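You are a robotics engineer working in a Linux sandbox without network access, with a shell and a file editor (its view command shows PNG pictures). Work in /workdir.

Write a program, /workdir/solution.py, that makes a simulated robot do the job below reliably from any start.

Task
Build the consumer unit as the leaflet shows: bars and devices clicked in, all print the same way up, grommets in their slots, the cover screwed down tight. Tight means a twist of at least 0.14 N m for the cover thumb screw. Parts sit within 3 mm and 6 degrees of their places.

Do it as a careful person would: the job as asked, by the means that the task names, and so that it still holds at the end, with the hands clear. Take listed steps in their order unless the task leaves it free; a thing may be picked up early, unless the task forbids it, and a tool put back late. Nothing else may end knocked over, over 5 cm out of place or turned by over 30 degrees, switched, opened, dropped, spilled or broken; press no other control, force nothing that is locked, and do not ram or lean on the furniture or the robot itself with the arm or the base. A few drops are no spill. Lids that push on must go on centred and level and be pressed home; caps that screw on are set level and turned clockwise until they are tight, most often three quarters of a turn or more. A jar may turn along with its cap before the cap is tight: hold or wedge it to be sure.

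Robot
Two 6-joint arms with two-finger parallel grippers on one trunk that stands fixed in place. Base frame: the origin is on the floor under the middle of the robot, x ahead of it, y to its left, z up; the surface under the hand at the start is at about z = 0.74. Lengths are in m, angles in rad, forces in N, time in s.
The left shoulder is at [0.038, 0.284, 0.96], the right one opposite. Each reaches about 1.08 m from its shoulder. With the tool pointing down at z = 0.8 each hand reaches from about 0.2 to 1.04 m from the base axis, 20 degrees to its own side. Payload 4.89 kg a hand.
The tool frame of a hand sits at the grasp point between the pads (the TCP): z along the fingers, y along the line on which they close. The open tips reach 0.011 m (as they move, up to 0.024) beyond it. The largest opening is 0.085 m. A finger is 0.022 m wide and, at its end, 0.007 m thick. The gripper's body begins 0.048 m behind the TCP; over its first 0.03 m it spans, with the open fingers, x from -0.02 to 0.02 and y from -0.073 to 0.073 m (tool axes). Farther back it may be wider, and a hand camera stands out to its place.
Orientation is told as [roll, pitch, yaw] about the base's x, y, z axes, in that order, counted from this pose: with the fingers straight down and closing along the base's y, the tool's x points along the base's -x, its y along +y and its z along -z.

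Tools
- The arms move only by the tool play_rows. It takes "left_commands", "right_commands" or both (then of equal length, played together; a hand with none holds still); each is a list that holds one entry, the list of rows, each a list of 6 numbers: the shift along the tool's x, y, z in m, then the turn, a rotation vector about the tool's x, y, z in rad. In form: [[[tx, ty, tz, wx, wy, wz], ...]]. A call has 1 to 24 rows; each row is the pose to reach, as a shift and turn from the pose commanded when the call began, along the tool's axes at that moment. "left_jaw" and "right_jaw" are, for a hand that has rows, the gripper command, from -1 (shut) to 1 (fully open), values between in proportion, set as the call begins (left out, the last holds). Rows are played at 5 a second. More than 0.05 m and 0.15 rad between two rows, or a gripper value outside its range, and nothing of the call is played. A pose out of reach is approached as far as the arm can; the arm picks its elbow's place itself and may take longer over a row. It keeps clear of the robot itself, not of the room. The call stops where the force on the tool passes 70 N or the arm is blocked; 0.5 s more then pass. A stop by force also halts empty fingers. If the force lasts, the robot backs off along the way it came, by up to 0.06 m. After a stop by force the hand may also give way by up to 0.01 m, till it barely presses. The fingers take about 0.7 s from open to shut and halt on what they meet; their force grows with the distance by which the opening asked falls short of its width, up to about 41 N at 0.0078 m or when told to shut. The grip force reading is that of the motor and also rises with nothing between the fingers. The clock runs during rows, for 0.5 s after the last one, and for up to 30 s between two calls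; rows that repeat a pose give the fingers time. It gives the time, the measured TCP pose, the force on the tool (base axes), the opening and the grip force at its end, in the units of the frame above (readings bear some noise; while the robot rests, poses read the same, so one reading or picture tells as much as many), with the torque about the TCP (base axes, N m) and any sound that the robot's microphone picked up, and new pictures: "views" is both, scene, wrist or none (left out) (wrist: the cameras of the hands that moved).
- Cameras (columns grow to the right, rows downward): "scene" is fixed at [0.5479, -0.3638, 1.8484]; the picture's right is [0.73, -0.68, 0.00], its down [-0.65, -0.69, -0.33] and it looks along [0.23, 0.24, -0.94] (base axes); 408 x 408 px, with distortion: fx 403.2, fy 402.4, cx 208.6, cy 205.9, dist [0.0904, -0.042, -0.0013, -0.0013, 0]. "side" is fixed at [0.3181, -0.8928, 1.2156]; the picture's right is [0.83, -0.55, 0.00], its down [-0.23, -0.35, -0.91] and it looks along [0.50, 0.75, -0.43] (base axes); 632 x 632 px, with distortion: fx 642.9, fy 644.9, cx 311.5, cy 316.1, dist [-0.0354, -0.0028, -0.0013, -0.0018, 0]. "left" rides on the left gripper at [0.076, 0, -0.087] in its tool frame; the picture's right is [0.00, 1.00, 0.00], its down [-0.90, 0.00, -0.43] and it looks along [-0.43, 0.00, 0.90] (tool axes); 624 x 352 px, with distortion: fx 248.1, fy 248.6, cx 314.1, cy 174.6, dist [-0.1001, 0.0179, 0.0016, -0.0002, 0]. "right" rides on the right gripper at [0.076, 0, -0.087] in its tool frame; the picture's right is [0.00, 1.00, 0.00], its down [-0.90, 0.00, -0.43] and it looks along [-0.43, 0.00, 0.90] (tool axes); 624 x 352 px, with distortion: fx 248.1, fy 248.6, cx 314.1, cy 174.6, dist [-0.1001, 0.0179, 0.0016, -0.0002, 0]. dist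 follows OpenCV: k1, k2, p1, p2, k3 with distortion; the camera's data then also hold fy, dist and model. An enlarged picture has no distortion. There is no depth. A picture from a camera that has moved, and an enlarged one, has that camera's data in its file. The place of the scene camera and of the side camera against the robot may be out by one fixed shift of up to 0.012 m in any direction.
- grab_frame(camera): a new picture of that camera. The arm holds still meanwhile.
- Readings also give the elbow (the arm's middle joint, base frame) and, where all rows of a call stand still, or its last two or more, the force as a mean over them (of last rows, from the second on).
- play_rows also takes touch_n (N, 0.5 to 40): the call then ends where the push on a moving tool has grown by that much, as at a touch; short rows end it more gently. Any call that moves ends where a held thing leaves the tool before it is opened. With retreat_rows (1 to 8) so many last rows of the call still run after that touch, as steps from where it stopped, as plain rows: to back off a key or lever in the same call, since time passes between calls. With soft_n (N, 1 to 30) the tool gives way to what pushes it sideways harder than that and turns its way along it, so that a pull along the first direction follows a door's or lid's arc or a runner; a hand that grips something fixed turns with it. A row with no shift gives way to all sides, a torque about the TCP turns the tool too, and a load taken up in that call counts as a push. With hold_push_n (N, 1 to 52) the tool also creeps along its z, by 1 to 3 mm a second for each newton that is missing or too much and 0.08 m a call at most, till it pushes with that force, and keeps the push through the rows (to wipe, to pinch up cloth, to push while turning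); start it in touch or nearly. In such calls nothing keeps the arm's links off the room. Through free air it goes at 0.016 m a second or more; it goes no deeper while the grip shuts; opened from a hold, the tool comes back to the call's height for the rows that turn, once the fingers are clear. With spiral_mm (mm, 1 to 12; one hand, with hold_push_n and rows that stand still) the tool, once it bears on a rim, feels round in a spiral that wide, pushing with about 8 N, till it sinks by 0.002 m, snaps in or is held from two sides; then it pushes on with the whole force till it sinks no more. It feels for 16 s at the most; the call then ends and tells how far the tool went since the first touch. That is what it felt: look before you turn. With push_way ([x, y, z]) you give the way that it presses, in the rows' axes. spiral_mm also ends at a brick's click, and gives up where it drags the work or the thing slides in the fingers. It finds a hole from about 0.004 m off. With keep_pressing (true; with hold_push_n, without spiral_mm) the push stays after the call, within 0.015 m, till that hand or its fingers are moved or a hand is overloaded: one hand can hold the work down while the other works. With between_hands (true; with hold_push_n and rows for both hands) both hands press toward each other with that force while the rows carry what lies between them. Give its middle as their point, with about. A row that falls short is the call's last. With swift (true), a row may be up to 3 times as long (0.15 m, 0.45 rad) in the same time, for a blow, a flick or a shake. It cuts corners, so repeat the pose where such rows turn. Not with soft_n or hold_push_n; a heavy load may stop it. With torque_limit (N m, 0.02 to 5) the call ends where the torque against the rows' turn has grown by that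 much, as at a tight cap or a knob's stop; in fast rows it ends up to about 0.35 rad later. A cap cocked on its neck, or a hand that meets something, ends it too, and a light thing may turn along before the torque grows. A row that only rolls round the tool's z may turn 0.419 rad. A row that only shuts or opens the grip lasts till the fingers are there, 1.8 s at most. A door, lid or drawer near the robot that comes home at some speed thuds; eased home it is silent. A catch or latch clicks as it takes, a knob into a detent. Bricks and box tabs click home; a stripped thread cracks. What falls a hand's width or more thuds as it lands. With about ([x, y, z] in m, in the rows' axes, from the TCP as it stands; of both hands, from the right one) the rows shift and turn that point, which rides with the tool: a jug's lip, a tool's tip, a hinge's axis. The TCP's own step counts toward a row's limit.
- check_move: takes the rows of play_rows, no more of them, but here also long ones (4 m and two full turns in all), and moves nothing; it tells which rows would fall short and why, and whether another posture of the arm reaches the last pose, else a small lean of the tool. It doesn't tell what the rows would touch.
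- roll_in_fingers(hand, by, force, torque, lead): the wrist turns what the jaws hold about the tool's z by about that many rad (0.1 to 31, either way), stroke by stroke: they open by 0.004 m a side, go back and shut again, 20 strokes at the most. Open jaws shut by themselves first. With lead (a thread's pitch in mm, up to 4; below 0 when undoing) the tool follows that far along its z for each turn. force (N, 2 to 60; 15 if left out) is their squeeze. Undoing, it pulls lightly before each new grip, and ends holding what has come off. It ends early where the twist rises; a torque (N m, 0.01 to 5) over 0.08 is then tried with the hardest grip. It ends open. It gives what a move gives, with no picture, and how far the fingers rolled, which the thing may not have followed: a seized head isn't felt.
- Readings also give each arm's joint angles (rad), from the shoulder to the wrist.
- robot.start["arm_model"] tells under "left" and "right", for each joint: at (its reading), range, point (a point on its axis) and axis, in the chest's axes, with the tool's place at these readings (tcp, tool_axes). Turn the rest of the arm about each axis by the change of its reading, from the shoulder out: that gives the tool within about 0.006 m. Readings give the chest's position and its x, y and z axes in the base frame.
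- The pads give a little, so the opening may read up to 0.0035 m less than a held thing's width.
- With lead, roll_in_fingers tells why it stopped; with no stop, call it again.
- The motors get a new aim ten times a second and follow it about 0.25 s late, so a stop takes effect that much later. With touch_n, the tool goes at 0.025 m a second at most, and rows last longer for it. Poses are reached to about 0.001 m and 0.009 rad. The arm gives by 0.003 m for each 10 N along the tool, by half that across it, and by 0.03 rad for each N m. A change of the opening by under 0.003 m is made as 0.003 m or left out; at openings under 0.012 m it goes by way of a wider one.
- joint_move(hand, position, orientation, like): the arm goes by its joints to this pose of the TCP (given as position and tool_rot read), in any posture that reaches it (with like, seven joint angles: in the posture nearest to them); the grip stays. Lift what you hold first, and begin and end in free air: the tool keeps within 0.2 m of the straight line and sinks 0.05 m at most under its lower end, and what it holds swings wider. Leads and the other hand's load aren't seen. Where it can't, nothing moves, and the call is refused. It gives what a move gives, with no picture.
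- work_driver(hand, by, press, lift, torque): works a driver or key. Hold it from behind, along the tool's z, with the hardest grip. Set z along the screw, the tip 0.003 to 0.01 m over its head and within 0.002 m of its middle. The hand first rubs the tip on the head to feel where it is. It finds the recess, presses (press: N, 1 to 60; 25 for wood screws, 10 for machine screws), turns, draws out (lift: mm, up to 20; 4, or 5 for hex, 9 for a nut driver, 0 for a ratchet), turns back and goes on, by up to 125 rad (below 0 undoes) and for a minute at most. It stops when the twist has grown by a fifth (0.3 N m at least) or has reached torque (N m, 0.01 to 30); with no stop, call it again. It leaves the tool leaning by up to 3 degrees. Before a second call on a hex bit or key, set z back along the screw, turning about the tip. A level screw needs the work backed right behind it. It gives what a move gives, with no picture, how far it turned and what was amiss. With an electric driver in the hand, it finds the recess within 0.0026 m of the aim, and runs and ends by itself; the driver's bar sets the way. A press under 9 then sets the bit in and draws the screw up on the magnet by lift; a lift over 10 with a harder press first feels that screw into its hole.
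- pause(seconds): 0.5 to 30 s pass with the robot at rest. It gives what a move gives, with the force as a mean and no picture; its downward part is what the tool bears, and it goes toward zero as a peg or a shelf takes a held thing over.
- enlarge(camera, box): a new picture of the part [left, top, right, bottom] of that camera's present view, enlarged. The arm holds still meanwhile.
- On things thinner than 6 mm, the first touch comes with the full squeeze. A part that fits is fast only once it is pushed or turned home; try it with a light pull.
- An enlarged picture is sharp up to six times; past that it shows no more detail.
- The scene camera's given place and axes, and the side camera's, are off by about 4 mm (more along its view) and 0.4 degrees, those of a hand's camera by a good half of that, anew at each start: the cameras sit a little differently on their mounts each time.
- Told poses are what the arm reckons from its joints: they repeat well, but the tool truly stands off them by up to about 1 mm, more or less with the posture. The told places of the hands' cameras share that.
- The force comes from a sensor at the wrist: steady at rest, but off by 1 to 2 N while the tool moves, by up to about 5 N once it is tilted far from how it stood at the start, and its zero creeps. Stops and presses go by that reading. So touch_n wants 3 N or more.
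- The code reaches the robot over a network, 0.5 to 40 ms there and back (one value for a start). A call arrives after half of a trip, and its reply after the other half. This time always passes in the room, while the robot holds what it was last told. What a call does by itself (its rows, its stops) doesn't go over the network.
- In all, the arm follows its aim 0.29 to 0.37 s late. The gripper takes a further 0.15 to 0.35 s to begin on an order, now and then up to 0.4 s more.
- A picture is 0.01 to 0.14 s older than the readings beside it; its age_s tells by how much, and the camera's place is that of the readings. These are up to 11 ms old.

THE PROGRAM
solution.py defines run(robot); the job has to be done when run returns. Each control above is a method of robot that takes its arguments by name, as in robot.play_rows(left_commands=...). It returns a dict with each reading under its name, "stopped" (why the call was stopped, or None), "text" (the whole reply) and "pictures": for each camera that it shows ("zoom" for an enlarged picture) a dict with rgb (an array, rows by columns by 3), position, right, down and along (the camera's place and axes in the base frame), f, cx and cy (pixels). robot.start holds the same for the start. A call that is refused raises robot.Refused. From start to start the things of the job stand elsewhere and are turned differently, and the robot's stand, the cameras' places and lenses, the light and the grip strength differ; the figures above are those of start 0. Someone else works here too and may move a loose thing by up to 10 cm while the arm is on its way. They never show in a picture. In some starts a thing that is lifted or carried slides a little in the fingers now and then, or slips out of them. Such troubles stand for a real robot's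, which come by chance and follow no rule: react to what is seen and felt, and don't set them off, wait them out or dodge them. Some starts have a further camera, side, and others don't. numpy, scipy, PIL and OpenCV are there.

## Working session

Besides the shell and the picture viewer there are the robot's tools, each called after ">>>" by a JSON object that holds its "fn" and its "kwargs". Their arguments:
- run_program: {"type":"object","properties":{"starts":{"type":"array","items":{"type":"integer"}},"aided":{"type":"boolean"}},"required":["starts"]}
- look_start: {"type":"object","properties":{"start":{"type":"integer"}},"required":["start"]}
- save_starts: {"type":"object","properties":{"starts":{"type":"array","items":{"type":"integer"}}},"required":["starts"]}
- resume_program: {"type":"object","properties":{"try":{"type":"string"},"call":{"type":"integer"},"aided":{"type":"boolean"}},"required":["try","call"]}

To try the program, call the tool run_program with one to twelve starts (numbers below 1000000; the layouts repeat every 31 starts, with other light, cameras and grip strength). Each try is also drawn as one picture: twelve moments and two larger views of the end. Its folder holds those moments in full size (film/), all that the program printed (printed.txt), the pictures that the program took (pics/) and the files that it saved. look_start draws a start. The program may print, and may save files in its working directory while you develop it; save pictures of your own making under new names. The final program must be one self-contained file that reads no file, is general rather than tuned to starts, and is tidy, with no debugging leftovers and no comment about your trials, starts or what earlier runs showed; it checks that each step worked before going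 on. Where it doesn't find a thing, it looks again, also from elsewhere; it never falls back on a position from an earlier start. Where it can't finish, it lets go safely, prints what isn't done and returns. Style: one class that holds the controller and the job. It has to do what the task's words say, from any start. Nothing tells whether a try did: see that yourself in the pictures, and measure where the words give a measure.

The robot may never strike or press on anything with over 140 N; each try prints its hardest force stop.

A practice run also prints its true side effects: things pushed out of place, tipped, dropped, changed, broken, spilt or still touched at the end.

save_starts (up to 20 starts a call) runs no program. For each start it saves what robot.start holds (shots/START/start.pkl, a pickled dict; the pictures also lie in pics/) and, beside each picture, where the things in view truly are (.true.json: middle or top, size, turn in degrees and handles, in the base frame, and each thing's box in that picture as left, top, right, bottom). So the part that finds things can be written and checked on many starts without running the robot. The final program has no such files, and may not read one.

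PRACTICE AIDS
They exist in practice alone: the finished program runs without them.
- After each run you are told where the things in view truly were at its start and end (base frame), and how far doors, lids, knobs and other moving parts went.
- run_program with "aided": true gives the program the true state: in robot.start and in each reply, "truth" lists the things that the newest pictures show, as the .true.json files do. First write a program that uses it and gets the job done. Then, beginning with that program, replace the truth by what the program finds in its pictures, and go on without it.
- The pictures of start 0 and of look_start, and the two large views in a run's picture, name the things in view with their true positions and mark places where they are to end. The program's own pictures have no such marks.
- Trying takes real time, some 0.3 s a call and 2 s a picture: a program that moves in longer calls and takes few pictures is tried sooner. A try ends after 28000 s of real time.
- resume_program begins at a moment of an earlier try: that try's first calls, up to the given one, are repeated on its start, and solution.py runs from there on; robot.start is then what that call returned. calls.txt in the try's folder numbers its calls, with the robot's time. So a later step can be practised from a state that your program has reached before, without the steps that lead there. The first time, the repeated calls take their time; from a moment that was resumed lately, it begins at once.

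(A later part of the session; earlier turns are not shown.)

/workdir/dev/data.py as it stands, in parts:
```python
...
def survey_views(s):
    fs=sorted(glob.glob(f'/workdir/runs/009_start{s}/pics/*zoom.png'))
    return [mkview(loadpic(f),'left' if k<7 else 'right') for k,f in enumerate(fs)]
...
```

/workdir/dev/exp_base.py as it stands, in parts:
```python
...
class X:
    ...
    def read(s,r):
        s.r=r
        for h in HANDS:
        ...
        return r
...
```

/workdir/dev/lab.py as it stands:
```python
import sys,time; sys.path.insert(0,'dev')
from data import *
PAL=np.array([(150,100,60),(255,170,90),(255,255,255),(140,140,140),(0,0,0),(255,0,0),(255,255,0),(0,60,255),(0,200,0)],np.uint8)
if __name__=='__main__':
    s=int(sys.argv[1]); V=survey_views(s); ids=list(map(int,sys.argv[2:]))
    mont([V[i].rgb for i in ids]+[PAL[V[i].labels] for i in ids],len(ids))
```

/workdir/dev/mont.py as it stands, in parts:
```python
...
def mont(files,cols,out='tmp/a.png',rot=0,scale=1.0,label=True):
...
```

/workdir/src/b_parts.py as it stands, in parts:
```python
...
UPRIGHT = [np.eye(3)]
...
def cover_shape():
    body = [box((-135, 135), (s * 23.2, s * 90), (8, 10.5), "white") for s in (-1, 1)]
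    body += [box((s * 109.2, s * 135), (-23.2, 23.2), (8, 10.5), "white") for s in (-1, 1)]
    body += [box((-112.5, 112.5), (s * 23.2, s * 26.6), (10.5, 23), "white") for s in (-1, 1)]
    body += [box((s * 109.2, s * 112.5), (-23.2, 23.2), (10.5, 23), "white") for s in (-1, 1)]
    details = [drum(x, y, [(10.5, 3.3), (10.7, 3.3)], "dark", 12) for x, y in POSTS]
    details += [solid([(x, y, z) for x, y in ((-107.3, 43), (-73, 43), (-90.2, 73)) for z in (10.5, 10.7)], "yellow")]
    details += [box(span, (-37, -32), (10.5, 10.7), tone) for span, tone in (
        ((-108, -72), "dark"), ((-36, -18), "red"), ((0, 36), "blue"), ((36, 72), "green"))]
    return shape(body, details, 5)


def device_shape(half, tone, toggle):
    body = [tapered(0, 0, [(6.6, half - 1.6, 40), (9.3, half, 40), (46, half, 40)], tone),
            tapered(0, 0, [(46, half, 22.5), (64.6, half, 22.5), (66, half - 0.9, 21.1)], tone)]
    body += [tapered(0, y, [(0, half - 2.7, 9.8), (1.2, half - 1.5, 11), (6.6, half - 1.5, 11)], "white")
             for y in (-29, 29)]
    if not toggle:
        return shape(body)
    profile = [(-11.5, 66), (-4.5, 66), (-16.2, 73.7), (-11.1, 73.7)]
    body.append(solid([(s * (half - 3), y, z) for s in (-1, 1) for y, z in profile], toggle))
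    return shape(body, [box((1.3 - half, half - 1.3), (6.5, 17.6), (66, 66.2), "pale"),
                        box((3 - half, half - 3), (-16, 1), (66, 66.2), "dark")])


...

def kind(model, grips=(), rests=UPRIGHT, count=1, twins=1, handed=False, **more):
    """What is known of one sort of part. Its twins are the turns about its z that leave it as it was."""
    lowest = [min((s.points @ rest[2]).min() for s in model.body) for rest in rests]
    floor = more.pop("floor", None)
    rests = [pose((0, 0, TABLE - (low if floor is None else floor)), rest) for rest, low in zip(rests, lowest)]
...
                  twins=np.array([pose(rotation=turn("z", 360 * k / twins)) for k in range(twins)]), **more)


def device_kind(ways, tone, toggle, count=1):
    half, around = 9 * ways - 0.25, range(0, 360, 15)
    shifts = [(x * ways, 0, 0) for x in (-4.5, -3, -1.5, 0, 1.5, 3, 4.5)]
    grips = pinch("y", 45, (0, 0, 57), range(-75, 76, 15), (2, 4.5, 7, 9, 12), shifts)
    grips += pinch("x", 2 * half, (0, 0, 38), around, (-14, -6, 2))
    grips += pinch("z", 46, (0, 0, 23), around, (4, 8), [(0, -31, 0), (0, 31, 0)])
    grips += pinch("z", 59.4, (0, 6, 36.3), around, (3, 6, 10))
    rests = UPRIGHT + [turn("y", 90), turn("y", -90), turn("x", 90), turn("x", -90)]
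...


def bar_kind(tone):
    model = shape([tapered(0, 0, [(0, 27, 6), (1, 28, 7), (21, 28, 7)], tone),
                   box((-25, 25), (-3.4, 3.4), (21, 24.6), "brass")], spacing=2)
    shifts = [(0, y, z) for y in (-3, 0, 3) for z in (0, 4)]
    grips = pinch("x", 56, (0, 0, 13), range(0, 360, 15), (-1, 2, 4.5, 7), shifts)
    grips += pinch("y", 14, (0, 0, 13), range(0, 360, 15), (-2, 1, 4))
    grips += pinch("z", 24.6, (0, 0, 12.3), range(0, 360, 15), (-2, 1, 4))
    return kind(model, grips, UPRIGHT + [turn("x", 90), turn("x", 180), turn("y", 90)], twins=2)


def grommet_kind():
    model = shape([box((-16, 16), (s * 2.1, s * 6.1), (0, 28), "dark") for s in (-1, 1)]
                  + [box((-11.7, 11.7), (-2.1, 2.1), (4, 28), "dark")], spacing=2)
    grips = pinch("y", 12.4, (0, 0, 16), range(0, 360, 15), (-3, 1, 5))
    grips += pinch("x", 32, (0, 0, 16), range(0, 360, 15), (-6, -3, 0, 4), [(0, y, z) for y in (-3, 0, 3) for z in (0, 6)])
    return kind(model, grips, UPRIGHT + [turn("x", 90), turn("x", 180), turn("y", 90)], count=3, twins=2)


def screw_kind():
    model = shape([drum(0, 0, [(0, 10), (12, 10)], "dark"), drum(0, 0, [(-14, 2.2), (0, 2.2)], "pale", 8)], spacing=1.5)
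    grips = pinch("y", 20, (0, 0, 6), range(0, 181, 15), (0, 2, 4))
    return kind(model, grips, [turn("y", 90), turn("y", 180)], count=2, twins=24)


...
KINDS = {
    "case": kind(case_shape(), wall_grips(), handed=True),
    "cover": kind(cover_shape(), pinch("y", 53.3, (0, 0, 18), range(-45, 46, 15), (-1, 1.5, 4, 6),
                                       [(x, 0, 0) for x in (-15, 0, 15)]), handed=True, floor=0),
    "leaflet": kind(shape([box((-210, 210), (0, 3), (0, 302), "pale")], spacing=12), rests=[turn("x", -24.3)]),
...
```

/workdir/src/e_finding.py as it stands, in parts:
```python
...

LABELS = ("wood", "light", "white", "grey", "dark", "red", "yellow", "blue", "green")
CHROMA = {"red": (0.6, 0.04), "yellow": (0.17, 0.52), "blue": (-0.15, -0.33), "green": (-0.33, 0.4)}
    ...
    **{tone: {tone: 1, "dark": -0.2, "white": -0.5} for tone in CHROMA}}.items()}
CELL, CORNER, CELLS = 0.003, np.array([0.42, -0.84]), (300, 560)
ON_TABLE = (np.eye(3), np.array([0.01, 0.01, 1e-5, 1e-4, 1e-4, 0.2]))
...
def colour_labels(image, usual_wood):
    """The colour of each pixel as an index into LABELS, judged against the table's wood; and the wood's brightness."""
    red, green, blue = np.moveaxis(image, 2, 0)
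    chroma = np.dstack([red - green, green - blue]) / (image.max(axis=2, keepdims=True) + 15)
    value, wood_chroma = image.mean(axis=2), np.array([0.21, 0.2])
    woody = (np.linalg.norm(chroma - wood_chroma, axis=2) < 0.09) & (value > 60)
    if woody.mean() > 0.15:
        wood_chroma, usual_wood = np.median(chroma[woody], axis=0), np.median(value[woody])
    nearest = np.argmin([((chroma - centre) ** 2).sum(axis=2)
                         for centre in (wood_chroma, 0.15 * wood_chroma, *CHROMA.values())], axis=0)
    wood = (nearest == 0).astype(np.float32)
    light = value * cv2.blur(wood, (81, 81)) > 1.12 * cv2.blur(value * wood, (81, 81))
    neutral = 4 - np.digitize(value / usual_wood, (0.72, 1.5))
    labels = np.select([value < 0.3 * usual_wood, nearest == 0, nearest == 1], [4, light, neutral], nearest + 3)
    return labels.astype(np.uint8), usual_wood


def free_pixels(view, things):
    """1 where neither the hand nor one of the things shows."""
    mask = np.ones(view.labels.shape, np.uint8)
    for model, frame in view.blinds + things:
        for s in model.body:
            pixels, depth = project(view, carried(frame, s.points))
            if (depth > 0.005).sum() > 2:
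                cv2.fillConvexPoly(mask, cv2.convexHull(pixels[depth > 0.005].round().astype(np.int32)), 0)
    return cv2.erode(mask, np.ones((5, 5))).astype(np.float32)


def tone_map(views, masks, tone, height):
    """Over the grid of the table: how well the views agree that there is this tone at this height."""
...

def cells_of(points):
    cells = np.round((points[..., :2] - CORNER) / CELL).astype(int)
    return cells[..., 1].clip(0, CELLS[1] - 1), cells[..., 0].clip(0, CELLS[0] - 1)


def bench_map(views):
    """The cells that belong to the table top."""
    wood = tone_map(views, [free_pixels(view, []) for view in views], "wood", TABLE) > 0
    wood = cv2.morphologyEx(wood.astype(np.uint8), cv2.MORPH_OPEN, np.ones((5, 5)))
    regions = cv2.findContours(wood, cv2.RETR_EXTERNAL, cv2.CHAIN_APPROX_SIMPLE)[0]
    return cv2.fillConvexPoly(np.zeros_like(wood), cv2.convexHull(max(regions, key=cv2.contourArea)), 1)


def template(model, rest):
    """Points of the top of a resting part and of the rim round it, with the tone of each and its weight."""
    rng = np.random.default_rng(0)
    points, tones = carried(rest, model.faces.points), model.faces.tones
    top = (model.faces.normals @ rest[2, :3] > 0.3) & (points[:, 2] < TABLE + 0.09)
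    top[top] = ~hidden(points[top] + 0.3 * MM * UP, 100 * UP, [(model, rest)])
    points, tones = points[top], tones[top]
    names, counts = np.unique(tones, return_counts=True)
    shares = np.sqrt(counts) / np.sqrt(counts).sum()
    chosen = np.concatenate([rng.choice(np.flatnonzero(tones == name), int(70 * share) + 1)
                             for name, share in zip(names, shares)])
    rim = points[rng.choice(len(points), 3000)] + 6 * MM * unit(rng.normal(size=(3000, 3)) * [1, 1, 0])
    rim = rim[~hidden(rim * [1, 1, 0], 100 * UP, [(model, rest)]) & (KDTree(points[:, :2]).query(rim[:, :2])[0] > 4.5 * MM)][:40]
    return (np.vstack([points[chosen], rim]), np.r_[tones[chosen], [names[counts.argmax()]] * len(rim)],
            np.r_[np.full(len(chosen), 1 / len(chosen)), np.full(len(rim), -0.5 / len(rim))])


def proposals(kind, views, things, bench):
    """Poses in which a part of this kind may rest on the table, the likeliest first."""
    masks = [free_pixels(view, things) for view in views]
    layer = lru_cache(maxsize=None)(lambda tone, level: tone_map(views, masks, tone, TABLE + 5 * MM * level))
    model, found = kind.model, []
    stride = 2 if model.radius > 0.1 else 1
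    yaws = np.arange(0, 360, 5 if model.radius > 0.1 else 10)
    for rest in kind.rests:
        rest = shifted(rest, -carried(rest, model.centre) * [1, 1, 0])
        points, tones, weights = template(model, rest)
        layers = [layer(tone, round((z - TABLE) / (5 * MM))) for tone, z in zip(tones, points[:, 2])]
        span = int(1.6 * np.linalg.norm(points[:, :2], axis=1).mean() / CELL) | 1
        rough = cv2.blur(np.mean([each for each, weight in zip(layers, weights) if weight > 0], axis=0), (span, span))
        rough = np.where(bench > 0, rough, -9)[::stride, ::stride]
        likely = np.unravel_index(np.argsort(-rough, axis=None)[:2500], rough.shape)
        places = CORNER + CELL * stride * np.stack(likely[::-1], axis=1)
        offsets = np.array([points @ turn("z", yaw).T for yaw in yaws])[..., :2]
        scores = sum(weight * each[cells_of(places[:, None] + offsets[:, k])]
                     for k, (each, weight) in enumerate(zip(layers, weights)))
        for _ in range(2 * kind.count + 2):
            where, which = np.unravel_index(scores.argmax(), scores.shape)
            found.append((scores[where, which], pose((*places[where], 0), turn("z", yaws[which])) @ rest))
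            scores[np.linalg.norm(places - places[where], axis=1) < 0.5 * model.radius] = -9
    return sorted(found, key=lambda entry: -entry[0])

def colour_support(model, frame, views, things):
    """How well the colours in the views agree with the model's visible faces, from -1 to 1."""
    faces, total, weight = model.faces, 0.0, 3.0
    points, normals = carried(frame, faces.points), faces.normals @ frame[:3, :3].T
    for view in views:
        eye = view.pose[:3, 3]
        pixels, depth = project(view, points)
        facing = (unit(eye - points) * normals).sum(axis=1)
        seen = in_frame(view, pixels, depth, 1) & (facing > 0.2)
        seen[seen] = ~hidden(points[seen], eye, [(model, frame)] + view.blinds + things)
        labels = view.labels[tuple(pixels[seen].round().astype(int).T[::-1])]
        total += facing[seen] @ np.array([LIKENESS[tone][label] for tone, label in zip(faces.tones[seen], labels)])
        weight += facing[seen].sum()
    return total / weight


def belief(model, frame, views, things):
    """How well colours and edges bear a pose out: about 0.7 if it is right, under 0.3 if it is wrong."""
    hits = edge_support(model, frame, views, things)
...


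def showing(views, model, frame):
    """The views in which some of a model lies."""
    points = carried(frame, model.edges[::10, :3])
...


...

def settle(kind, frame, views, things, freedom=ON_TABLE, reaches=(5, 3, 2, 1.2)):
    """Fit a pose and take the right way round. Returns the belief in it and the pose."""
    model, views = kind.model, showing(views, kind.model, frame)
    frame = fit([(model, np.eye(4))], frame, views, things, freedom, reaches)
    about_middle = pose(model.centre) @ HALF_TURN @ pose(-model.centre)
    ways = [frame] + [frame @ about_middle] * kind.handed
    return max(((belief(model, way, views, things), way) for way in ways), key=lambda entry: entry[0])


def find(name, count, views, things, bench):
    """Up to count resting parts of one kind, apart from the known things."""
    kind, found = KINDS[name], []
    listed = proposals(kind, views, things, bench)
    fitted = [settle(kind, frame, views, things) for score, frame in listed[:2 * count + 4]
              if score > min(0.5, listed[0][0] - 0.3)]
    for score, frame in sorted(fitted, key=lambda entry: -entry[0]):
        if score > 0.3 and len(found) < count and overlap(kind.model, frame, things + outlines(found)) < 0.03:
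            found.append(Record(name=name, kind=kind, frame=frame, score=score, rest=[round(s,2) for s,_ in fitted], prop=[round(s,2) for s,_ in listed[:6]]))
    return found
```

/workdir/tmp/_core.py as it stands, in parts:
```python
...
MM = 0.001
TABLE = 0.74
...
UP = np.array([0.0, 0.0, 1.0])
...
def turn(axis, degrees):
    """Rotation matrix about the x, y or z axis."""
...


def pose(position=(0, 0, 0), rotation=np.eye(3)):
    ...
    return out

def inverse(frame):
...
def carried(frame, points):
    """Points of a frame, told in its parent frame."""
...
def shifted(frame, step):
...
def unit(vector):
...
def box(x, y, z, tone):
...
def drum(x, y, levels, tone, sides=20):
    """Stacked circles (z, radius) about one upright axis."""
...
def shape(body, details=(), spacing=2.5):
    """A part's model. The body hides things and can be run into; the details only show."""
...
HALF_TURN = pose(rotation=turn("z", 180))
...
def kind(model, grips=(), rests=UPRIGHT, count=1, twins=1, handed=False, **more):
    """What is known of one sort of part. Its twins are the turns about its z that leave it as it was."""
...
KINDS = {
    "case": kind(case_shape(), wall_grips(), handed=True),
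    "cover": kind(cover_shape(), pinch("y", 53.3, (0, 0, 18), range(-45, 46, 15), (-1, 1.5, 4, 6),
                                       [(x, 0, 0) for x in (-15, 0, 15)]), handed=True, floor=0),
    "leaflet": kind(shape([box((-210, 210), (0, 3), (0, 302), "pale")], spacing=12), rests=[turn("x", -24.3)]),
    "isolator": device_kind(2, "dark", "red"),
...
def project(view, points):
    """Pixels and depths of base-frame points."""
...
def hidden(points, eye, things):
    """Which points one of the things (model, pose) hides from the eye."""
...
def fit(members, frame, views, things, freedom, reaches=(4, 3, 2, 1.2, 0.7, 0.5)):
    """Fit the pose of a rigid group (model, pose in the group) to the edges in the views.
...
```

View /workdir/tmp/a.png

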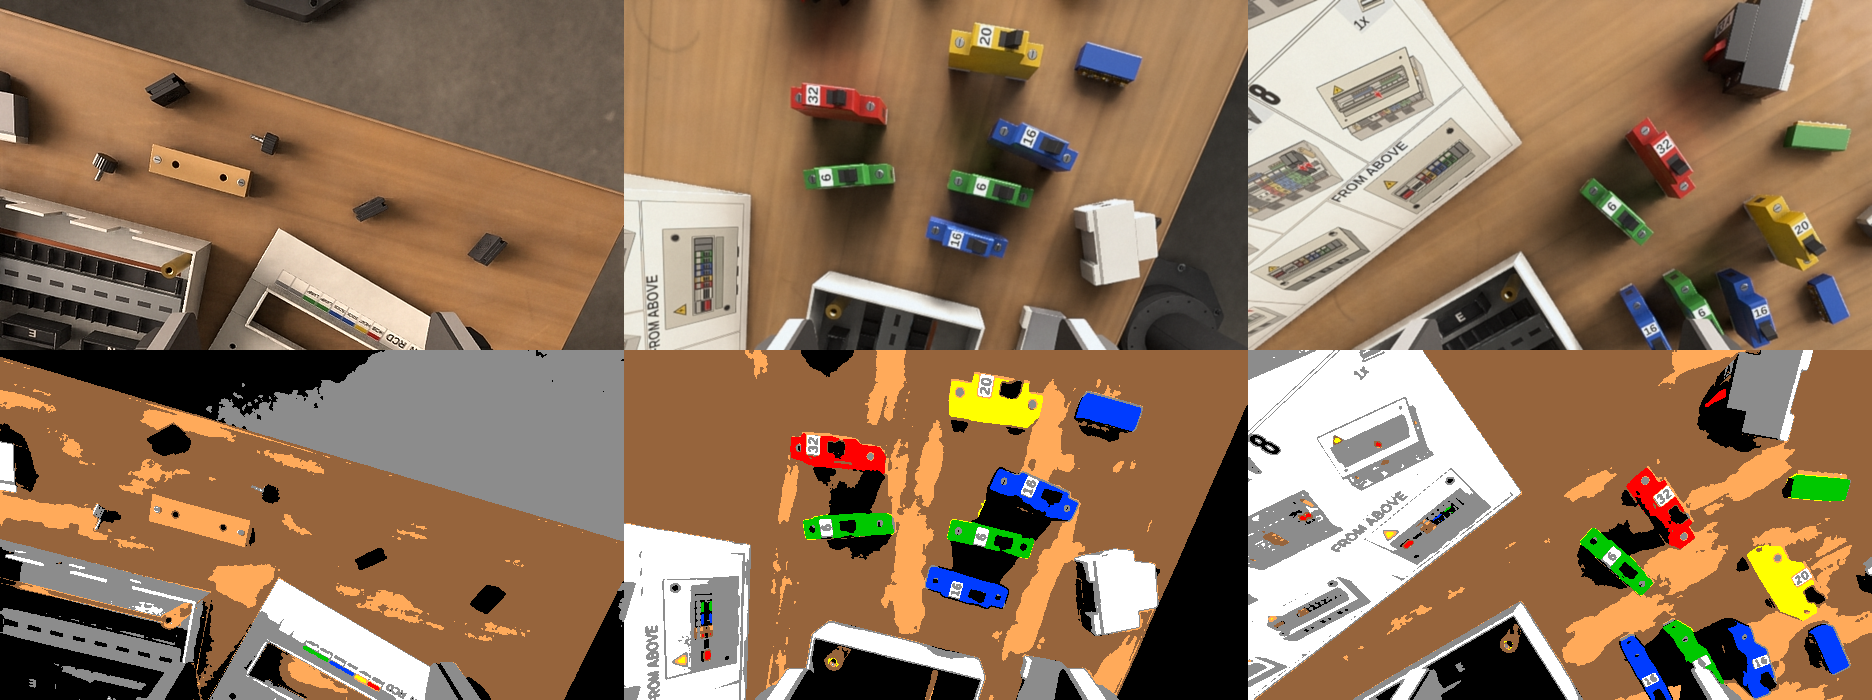

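```bash
cd /workdir && python3 - <<'E'
s=open('src/e_finding.py').read()
a=s.index('LABELS ='); b=s.index('CELL, CORNER')
s=s[:a]+'''LABELS = ("wood", "light", "shade", "white", "grey", "dark", "red", "yellow", "blue", "green")
CHROMA = {"red": (0.62, 0.04), "yellow": (0.17, 0.55), "blue": (-0.15, -0.33), "green": (-0.33, 0.42)}
LIKENESS = {tone: np.array([likes.get(label, -1.0) for label in LABELS], np.float32) for tone, likes in {
    "wood": {"wood": 1, "light": 1, "shade": 0.5},
    "light": {"light": 1, "wood": -0.2, "yellow": 0.5},
    "white": {"white": 1, "grey": 0.5, "dark": -0.5, "shade": -0.5},
    "grey": {"white": 0.2, "grey": 1, "dark": 0, "shade": -0.5},
    "dark": {"grey": 0.3, "dark": 1, "shade": 0},
    "pale": {"white": 1, "grey": 1, "dark": 0.3, "shade": -0.3},
    "brass": {"yellow": 1, "light": 0.5, "shade": 0.5, "wood": 0, "red": 0.3, "dark": 0.3, "grey": 0, "white": 0},
    **{tone: {tone: 1, "dark": -0.5, "shade": -0.5, "white": -0.5} for tone in CHROMA}}.items()}
'''+s[b:]
s=s.replace("keepdims=True) + 15)","keepdims=True) + 8)").replace("np.array([0.21, 0.2])","np.array([0.22, 0.21])")
a=s.index('    neutral = 4 -'); b=s.index('def free_pixels')
s=s[:a]+'''    value /= usual_wood
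    labels = np.select([value < 0.12, nearest == 0, nearest == 1],
                       [5, np.where(value < 0.4, 2, light), 5 - np.digitize(value, (0.72, 1.5))], nearest + 4)
    return labels.astype(np.uint8), usual_wood


'''+s[b:]
a=s.index('def cells_of'); b=s.index('def bench_map')
s=s[:a]+'''def cell_steps(offsets):
    """Level offsets as steps of the index into the flattened grid."""
    return np.round(offsets[..., :2] / CELL).astype(int) @ [1, CELLS[0]]


'''+s[b:]
a=s.index('def template'); b=s.index('def colour_support')
s=s[:a]+'''def template(model, rest):
    """Points on the top of a resting part with their tones, the commonest tone, and points just outside its rim."""
    rng = np.random.default_rng(0)
    points, tones = carried(rest, model.faces.points), model.faces.tones
    top = (model.faces.normals @ rest[2, :3] > 0.3) & (points[:, 2] < TABLE + 0.09)
    top[top] = ~hidden(points[top] + 0.3 * MM * UP, 100 * UP, [(model, rest)])
    points, tones = points[top], tones[top]
    names, counts = np.unique(tones, return_counts=True)
    shares = np.sqrt(counts) / np.sqrt(counts).sum()
    chosen = np.concatenate([rng.choice(np.flatnonzero(tones == name), int(70 * share) + 1)
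                             for name, share in zip(names, shares)])
    rim = points[rng.choice(len(points), 3000)] + 6 * MM * unit(rng.normal(size=(3000, 3)) * [1, 1, 0])
    rim = rim[KDTree(points[:, :2]).query(rim[:, :2])[0] > 4.5 * MM]
    rim = rim[~hidden(rim * [1, 1, 0], 100 * UP, [(model, rest)])][:40]
    return points[chosen], tones[chosen], names[counts.argmax()], rim


def proposals(kind, views, things, bench):
    """Poses in which a part of this kind may rest on the table, with their scores, the likeliest first."""
    masks = [free_pixels(view, things) for view in views]
    layer = lru_cache(maxsize=None)(lambda tone, level: tone_map(views, masks, tone, TABLE + 5 * MM * level))
    model, found = kind.model, []
    stride, yaws = (2, np.arange(0, 360, 5)) if model.radius > 0.1 else (1, np.arange(0, 360, 10))
    turns = turn("z", yaws[:, None])
    for rest in kind.rests:
        rest = shifted(rest, -carried(rest, model.centre) * [1, 1, 0])
        points, tones, main, rim = template(model, rest)
        levels, rim_levels = (np.round((each[:, 2] - TABLE) / (5 * MM)) for each in (points, rim))
        span = int(1.6 * np.linalg.norm(points[:, :2], axis=1).mean() / CELL) | 1
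        rough = cv2.blur(np.mean([layer(main, level) for level in levels[tones == main]], axis=0), (span, span))
        rough = np.where(bench > 0, rough, -9)[::stride, ::stride]
        likely = np.unravel_index(np.argsort(-rough, axis=None)[:1500], rough.shape)
        places = CORNER + CELL * stride * np.stack(likely[::-1], axis=1)
        cells = cell_steps(places - CORNER)[:, None]
        scores = sum(layer(tone, level).take(cells + cell_steps(turns @ point), mode="clip")
                     for point, tone, level in zip(points, tones, levels)) / len(points)
        scores -= sum(layer(main, level).take(cells + cell_steps(turns @ point), mode="clip").clip(-0.5)
                      for point, level in zip(rim, rim_levels)) * 0.5 / len(rim)
        for _ in range(2 * kind.count + 2):
            where, which = np.unravel_index(scores.argmax(), scores.shape)
            found.append((scores[where, which], pose((*places[where], 0), turns[which]) @ rest))
            scores[np.linalg.norm(places - places[where], axis=1) < 0.8 * model.radius] = -9
    return sorted(found, key=lambda entry: -entry[0])


'''+s[b:]
a=s.index('def settle'); b=s.index('def find')
s=s[:a]+'''def settle(kind, frame, views, things, freedom=ON_TABLE, reaches=(5, 3, 2, 1.2)):
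    """Fit a pose, and try it the other way round. Returns the belief in the better one and that pose."""
    model, views = kind.model, showing(views, kind.model, frame)
    frame = fit([(model, np.eye(4))], frame, views, things, freedom, reaches)
    middle = pose(carried(frame, model.centre))
    ways = [frame] + [frame @ HALF_TURN] * kind.handed
    if model.radius < 0.04 and abs(frame[2, 2]) < 0.5:
        turned = middle @ HALF_TURN @ inverse(middle) @ frame
        ways.append(fit([(model, np.eye(4))], turned, views, things, freedom, reaches))
    return max(((belief(model, way, views, things), way) for way in ways), key=lambda entry: entry[0])


'''+s[b:]
s=s.replace("listed[:2 * count + 4]\n              if score > min(0.5, listed[0][0] - 0.3)]","listed[:5 * count + 2]\n              if score > min(0.5, listed[0][0] - 0.3)]")
open('src/e_finding.py','w').write(s)
E
sed -i 's/(255,170,90),/(255,170,90),(70,40,20),/' dev/lab.py; python3 dev/t_find.py 0
```

```text
0 case  [0.7] [0.3 0. ] [0.7  0.11 0.24 0.1 ] [0.55 0.29 0.28 0.25] 1.7
0 cover  [0.83] [0.2 0. ] [0.83] [0.79 0.23 0.19 0.04] 0.6
0 leaflet  [0.76] [] [0.76] [ 0.84  0.4  -9.   -9.  ] 1.0
0 isolator  [0.61] [0.8 1. ] [0.61 0.6 ] [0.75 0.67 0.4  0.39 0.38 0.35] 1.2
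0 RCD  [0.61] [1.3 1. ] [ 0.61  0.58  0.52  0.32 -0.04] [0.98 0.76 0.53 0.52 0.51 0.49] 1.5
0 red breaker  [0.62] [0.4 1. ] [ 0.45  0.62 -0.01  0.42  0.47  0.43 -0.05] [0.39 0.38 0.38 0.37 0.36 0.35] 1.5
0 yellow breaker  [0.48] [1.1 0. ] [ 0.48 -0.19 -0.07  0.02 -0.06  0.09 -0.09] [0.26 0.19 0.07 0.06 0.01 0.01] 1.8
0 blue breaker  [0.7, 0.53] [0.6 0.  0.8 0. ] [0.7  0.53 0.1 ] [0.57 0.51 0.29 0.24 0.24 0.22] 1.6
0 green breaker  [0.74, 0.65] [0.1 0.  0.3 0. ] [0.74 0.65] [0.64 0.48 0.29 0.27 0.27 0.25] 1.5
0 blank  [0.72, 0.71] [1.3 0.  0.7 1. ] [ 0.72  0.71  0.72  0.69  0.44 -0.03 -0.12  0.12  0.44  0.55  0.13  0.12] [0.96 0.93 0.93 0.9  0.59 0.58] 2.2
0 blue bar BAD [0.71] [ 23.8 179. ] [ 0.71  0.57  0.27 -0.07 -0.13] [0.91 0.81 0.72 0.67 0.54 0.47] 0.7
0 green bar  [0.78] [] [0.6  0.78] [0.84 0.81 0.44 0.34 0.29 0.24] 0.6
0 stand  [0.79] [] [0.79] [0.62 0.32 0.26 0.19] 0.3
0 grommet BAD [0.65, 0.57, 0.54] [ 0.4  1.  20.2 90.  20.9 90. ] [ 0.55  0.57  0.63  0.54 -0.08  0.03  0.03  0.06  0.07  0.05  0.07  0.03 -0.15  0.15  0.27  0.08  0.65] [0.86 0.79 0.77 0.76 0.74 0.73] 1.0
0 screw  [0.67, 0.42] [] [0.35 0.34 0.2  0.12 0.31 0.35 0.2  0.19 0.22 0.2  0.67 0.42] [0.76 0.66 0.65 0.63 0.61 0.59] 0.8
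0 time 18 min score (0.42, 'screw') [array([-0.5, -0.1, -0.6, -2. ,  1.8,  1.7]), array([ 0.7, -0.5,  3.9, -1.1, -4.2,  2.1])]
```

```bash
cd /workdir && python3 - <<'E'
s=open('src/b_parts.py').read()
s=s.replace('''    return shape(body, [box((1.3 - half, half - 1.3), (6.5, 17.6), (66, 66.2), "pale"),
                        box((3 - half, half - 3), (-16, 1), (66, 66.2), "dark")])''','''    terminals = [drum(x, y, [(46, 3.8), (46.2, 3.8)], "pale", 10) for x in np.arange(8.75 - half, half, 18) for y in (-31, 31)]
    return shape(body, terminals + [box((1.3 - half, half - 1.3), (6.5, 17.6), (66, 66.2), "pale"),
                                    box((3 - half, half - 3), (-16, 1), (66, 66.2), "dark")])''')
s=s.replace('''def kind(model, grips=(), rests=UPRIGHT, count=1, twins=1, handed=False, **more):
    """What is known of one sort of part. Its twins are the turns about its z that leave it as it was."""
    lowest = [min((s.points @ rest[2]).min() for s in model.body) for rest in rests]
    floor = more.pop("floor", None)
    rests = [pose((0, 0, TABLE - (low if floor is None else floor)), rest) for rest, low in zip(rests, lowest)]
    return Record(model=model, pinches=grips, rests=rests, count=count, handed=handed,
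                  twins=np.array([pose(rotation=turn("z", 360 * k / twins)) for k in range(twins)]), **more)
''','''def kind(model, pinches=(), rests=UPRIGHT, odd_rests=(), count=1, twins=1, handed=False):
    """What is known of one sort of part.

    It rests on the table in one of its rests or, after a fall, in an odd one. Its twins are the turns about
    its z that leave it as it was; a handed part only looks much the same after half a turn.
    """
    def on_table(rest):
        return pose((0, 0, TABLE - min((s.points @ rest[2]).min() for s in model.body)), rest)

    return Record(model=model, pinches=pinches, count=count, handed=handed,
                  rests=[on_table(rest) for rest in rests], odd_rests=[on_table(rest) for rest in odd_rests],
                  twins=np.array([pose(rotation=turn("z", 360 * k / twins)) for k in range(twins)]))
''')
s=s.replace('''    rests = UPRIGHT + [turn("y", 90), turn("y", -90), turn("x", 90), turn("x", -90)]
    return kind(device_shape(half, tone, toggle), grips, rests, count, 1 if toggle else 2, bool(toggle))''','''    return kind(device_shape(half, tone, toggle), grips, UPRIGHT + [turn("y", 90), turn("y", -90)],
                [turn("x", 90), turn("x", -90)], count, 1 if toggle else 2, bool(toggle))''')
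s=s.replace('''UPRIGHT + [turn("x", 90), turn("x", 180), turn("y", 90)], twins=2)''','''UPRIGHT + [turn("x", 90)], [turn("x", 180), turn("y", 90)], twins=2)''')
s=s.replace('''UPRIGHT + [turn("x", 90), turn("x", 180), turn("y", 90)], count=3''','''UPRIGHT, [turn("x", 90), turn("x", 180), turn("y", 90)], count=3''')
s=s.replace('''[turn("y", 90), turn("y", 180)], count=2''','''[turn("y", 90)], [turn("y", 180)], count=2''')
s=s.replace(", handed=True, floor=0)",", handed=True)")
s=s.replace('''    details = [drum(x, y, [(10.5, 3.3)''','''    body += [box((s * 122, s * 130), (t * 77, t * 85), (0, 8), "white") for s in (-1, 1) for t in (-1, 1)]
    details = [drum(x, y, [(10.5, 3.3)''')
open('src/b_parts.py','w').write(s)
s=open('src/e_finding.py').read()
s=s.replace('''    for rest in kind.rests:
        rest =''','''    for rest, doubt in [(rest, 0.0) for rest in kind.rests] + [(rest, 0.12) for rest in kind.odd_rests]:
        rest =''')
s=s.replace("found.append((scores[where, which], pose((*places[where], 0), turns[which]) @ rest))","found.append((scores[where, which] - doubt, doubt, pose((*places[where], 0), turns[which]) @ rest))")
a=s.index('    fitted = [settle'); b=s.index('    for score, frame in sorted(fitted')
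s=s[:a]+'''    fitted = []
    for score, doubt, frame in listed[:5 * count + 2]:
        if score > min(0.45, listed[0][0] - 0.3):
            score, frame = settle(kind, frame, views, things)
            fitted.append((score - doubt, frame))
'''+s[b:]
s=s.replace("prop=[round(s,2) for s,_ in","prop=[round(s,2) for s,_,_ in")
open('src/e_finding.py','w').write(s)
E
(python3 dev/t_find.py 0 1 2 3 4 5 > tmp/o1 &  python3 dev/t_find.py 6 7 8 9 13 14 > tmp/o2; wait); cat tmp/o1 tmp/o2 | cut -c1-260
```

```text
0 blue bar BAD [0.71] [ 23.7 179. ] [ 0.71  0.45  0.14 -0.19] [0.9  0.69 0.6  0.55 0.42 0.42] 0.7
0 grommet BAD [0.65, 0.45, 0.42] [ 0.4  1.  20.2 90.  20.9 90. ] [ 0.43 -0.15  0.65  0.15  0.08  0.05  0.45  0.05  0.01  0.05  0.5   0.42 -0.31 -0.09 -0.08 -0.06 -0.05] [0.74 0.72 0.69 0.69 0.67 0.67] 1.1
0 time 25 min score (0.39, 'screw') [array([-0.5, -0.1, -0.5, -2. ,  1.8,  1.7]), array([ 0.8, -0.2,  3.9, -0.5, -4.6,  2.1])]
1 blue bar BAD [0.72] [ 24.4 180. ] [ 0.72  0.61  0.1  -0.12] [0.89 0.75 0.59 0.49 0.43 0.4 ] 0.8
1 time 22 min score (0.36, 'screw') [array([ 1.3, -0.9, -2.5, -2.7,  1.6, -0.9]), array([ 0.8, -0.3, -0.9,  5.5, -1. , -0.6])]
2 blue bar BAD [0.8] [ 22.7 180. ] [0.8  0.52] [0.76 0.74 0.28 0.25 0.14 0.06] 0.7
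2 time 22 min score (0.55, 'grommet') [array([-0.7,  0.1, -1.5, -2.4,  3.1, -2.3]), array([-0.2, -2.1, -1.3, -2. ,  0.3,  1.1])]
3 case BAD [0.54] [16.3  1. ] [0.54 0.1 ] [ 0.57  0.3   0.27 -9.  ] 1.8
3 blue bar BAD [0.77] [ 24.1 180. ] [ 0.77  0.5  -0.09 -0.19 -0.23  0.35 -0.12] [0.82 0.73 0.61 0.54 0.54 0.51] 1.0
3 time 23 min score (0.43, 'yellow breaker') [array([-1. ,  0.4,  1.9,  0.4, -0.1,  0.4]), array([-1.2, -0.9, -0.2, -0.8,  6.6, -2.7])]
4 red breaker BAD [0.51] [4.2 0. ] [ 0.43  0.51  0.21  0.36 -0.04 -0.08] [0.47 0.35 0.32 0.31 0.25 0.18] 2.3
4 blue bar BAD [0.7] [ 24.3 178. ] [ 0.7   0.52 -0.07 -0.18  0.26 -0.36] [0.67 0.65 0.62 0.44 0.42 0.37] 0.9
4 time 24 min score (0.44, 'screw') [array([ 1.1,  3.8, -0. ,  8.4, -3.2,  4.7]), array([ 1.3, -0.3, -1.9,  1.4,  1.7, -1.5])]
5 time 25 min score (0.47, 'screw') [array([ 1.6,  1.3,  3. ,  2.2, -2.7, -0.9]), array([-0.9,  0.1, -1.5,  1.7,  0.6,  4.6])]
6 time 23 min score (0.56, 'cover') [array([-0.3,  0.7, -0.2,  4.5, -1.5, -0.4]), array([-0.7, -0.3, -3.4,  1.9, -0.1, -1.3])]
7 case BAD [0.5] [19.  0.] [0.5  0.12 0.2 ] [0.49 0.31 0.29 0.15] 1.5
7 cover BAD [0.47] [58.4  0. ] [0.47 0.38 0.42] [ 0.14  0.13  0.12 -9.  ] 0.8
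7 grommet BAD [0.48, 0.42, 0.42] [20.9 90.  97.4 47.  22.7 90. ] [ 0.45  0.42  0.42 -0.15  0.48  0.35  0.05  0.03  0.05  0.41  0.42 -0.27  0.25 -0.09  0.32 -0.1   0.36] [0.78 0.74 0.71 0.7  0.69 0.69] 1.7
7 time 23 min score (0.38, 'screw') [array([ 1.1, -0.4, -1.9, -0.2, -0.3, -2.3]), array([-0.8,  1.2, -0.3,  0.7,  0. ,  2.1])]
8 yellow breaker BAD [0.68] [751.8  93. ] [ 0.33 -0.02  0.68 -0.19 -0.11 -0.    0.12] [ 0.11 -0.02 -0.03 -0.03 -0.03 -0.04] 2.3
8 blank BAD [0.68, 0.54] [  1.5   0.  644.7  90. ] [ 0.68  0.65  0.54  0.51  0.45 -0.03  0.06  0.19] [0.9  0.88 0.63 0.62 0.54 0.51] 2.7
8 time 26 min score (0.46, 'screw') [array([ 1.6,  0.2, -2. ,  1.5, -2.8, -0.7]), array([-0.4, -2.6,  1.8,  1. ,  0.1,  2.1])]
9 cover BAD [0.42] [44.6  2. ] [0.42 0.38 0.32 0.31] [ 0.21  0.12  0.07 -0.  ] 0.9
9 blank BAD [0.8, 0.46] [  1.1   0.  242.1 119. ] [0.79 0.8  0.37 0.42 0.41 0.44 0.41 0.44 0.46 0.45 0.35 0.17] [0.87 0.83 0.71 0.68 0.67 0.67] 3.4
9 grommet BAD [0.7, 0.51, 0.49] [  0.4   0.  195.3  82.  323.3   9. ] [ 0.48  0.51  0.44  0.47  0.49  0.46  0.7   0.16  0.18  0.34  0.51  0.29  0.38  0.08 -0.15  0.37  0.36] [0.73 0.69 0.67 0.67 0.66 0.66] 1.0
9 time 24 min score (0.42, 'cover') [array([ 0.1, -1. , -3.3, -5.4,  1.5, -0.7]), array([-0.8,  0.5, -1.8,  1.1, -1. ,  2.1])]
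13 grommet BAD [0.71, 0.54, 0.5] [  1.    0.   28.  180.  300.1  65. ] [ 0.47  0.71  0.34  0.35  0.5   0.37  0.3   0.39  0.2   0.54  0.47  0.54 -0.31  0.23 -0.35  0.22  0.46] [0.83 0.75 0.73 0.71 0.71 0.71] 1.2
13 time 22 min score (0.5, 'grommet') [array([-0.8,  0.4,  1.3, -0.5,  1.4, -1.8]), array([ 0.2,  1.8, -0.8,  3.8,  2.6,  0.3])]
14 cover BAD [0.37] [389.6   2. ] [0.28 0.37 0.37 0.26] [ 0.19  0.12  0.1  -0.11] 1.0
14 yellow breaker BAD [] []   2.3
14 time 24 min score (0.37, 'cover') [array([ 0.3, -0.9, -0.3,  2. ,  0.1, -2. ]), array([-0.6,  0.9, -0.6, -5.5,  3.9,  0.8])]
```

```bash
cd /workdir && cat > tmp/t.py <<'E'
import sys,time; sys.path.insert(0,'dev')
from lab import *
R=pickle.load(open('tmp/truefit.pkl','rb')); rows=[]
for s,n in((8,'yellow breaker'),(14,'yellow breaker'),(9,'blank'),(13,'grommet'),(0,'grommet')):
    V=survey_views(s); _,mounts,bench=pickle.load(open(f'tmp/found{s}.pkl','rb'))
    F=[F for k,F in R[s] if k==n][-1]; m=KINDS[n].model; a=[];b=[]
    for v in showing(V,m,F)[:6]:
        u=project(v,carried(F,m.centre)[None])[0][0]; M=np.array([[2,0,130-2*u[0]],[0,2,110-2*u[1]]])
        a.append(cv2.warpAffine(v.rgb,M,(260,220))); b.append(cv2.warpAffine(PAL[v.labels],M,(260,220),flags=0))
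    z=[np.zeros((220,260,3),np.uint8)]*(6-len(a)); bm=cv2.resize(bench.T*200,(260,220))
    rows+=a+z+[np.dstack([bm]*3)]+b+z+[np.dstack([bm]*3)]
mont(rows,7,scale=0.8)
E
python3 tmp/t.py
```

```text
(no output)
```

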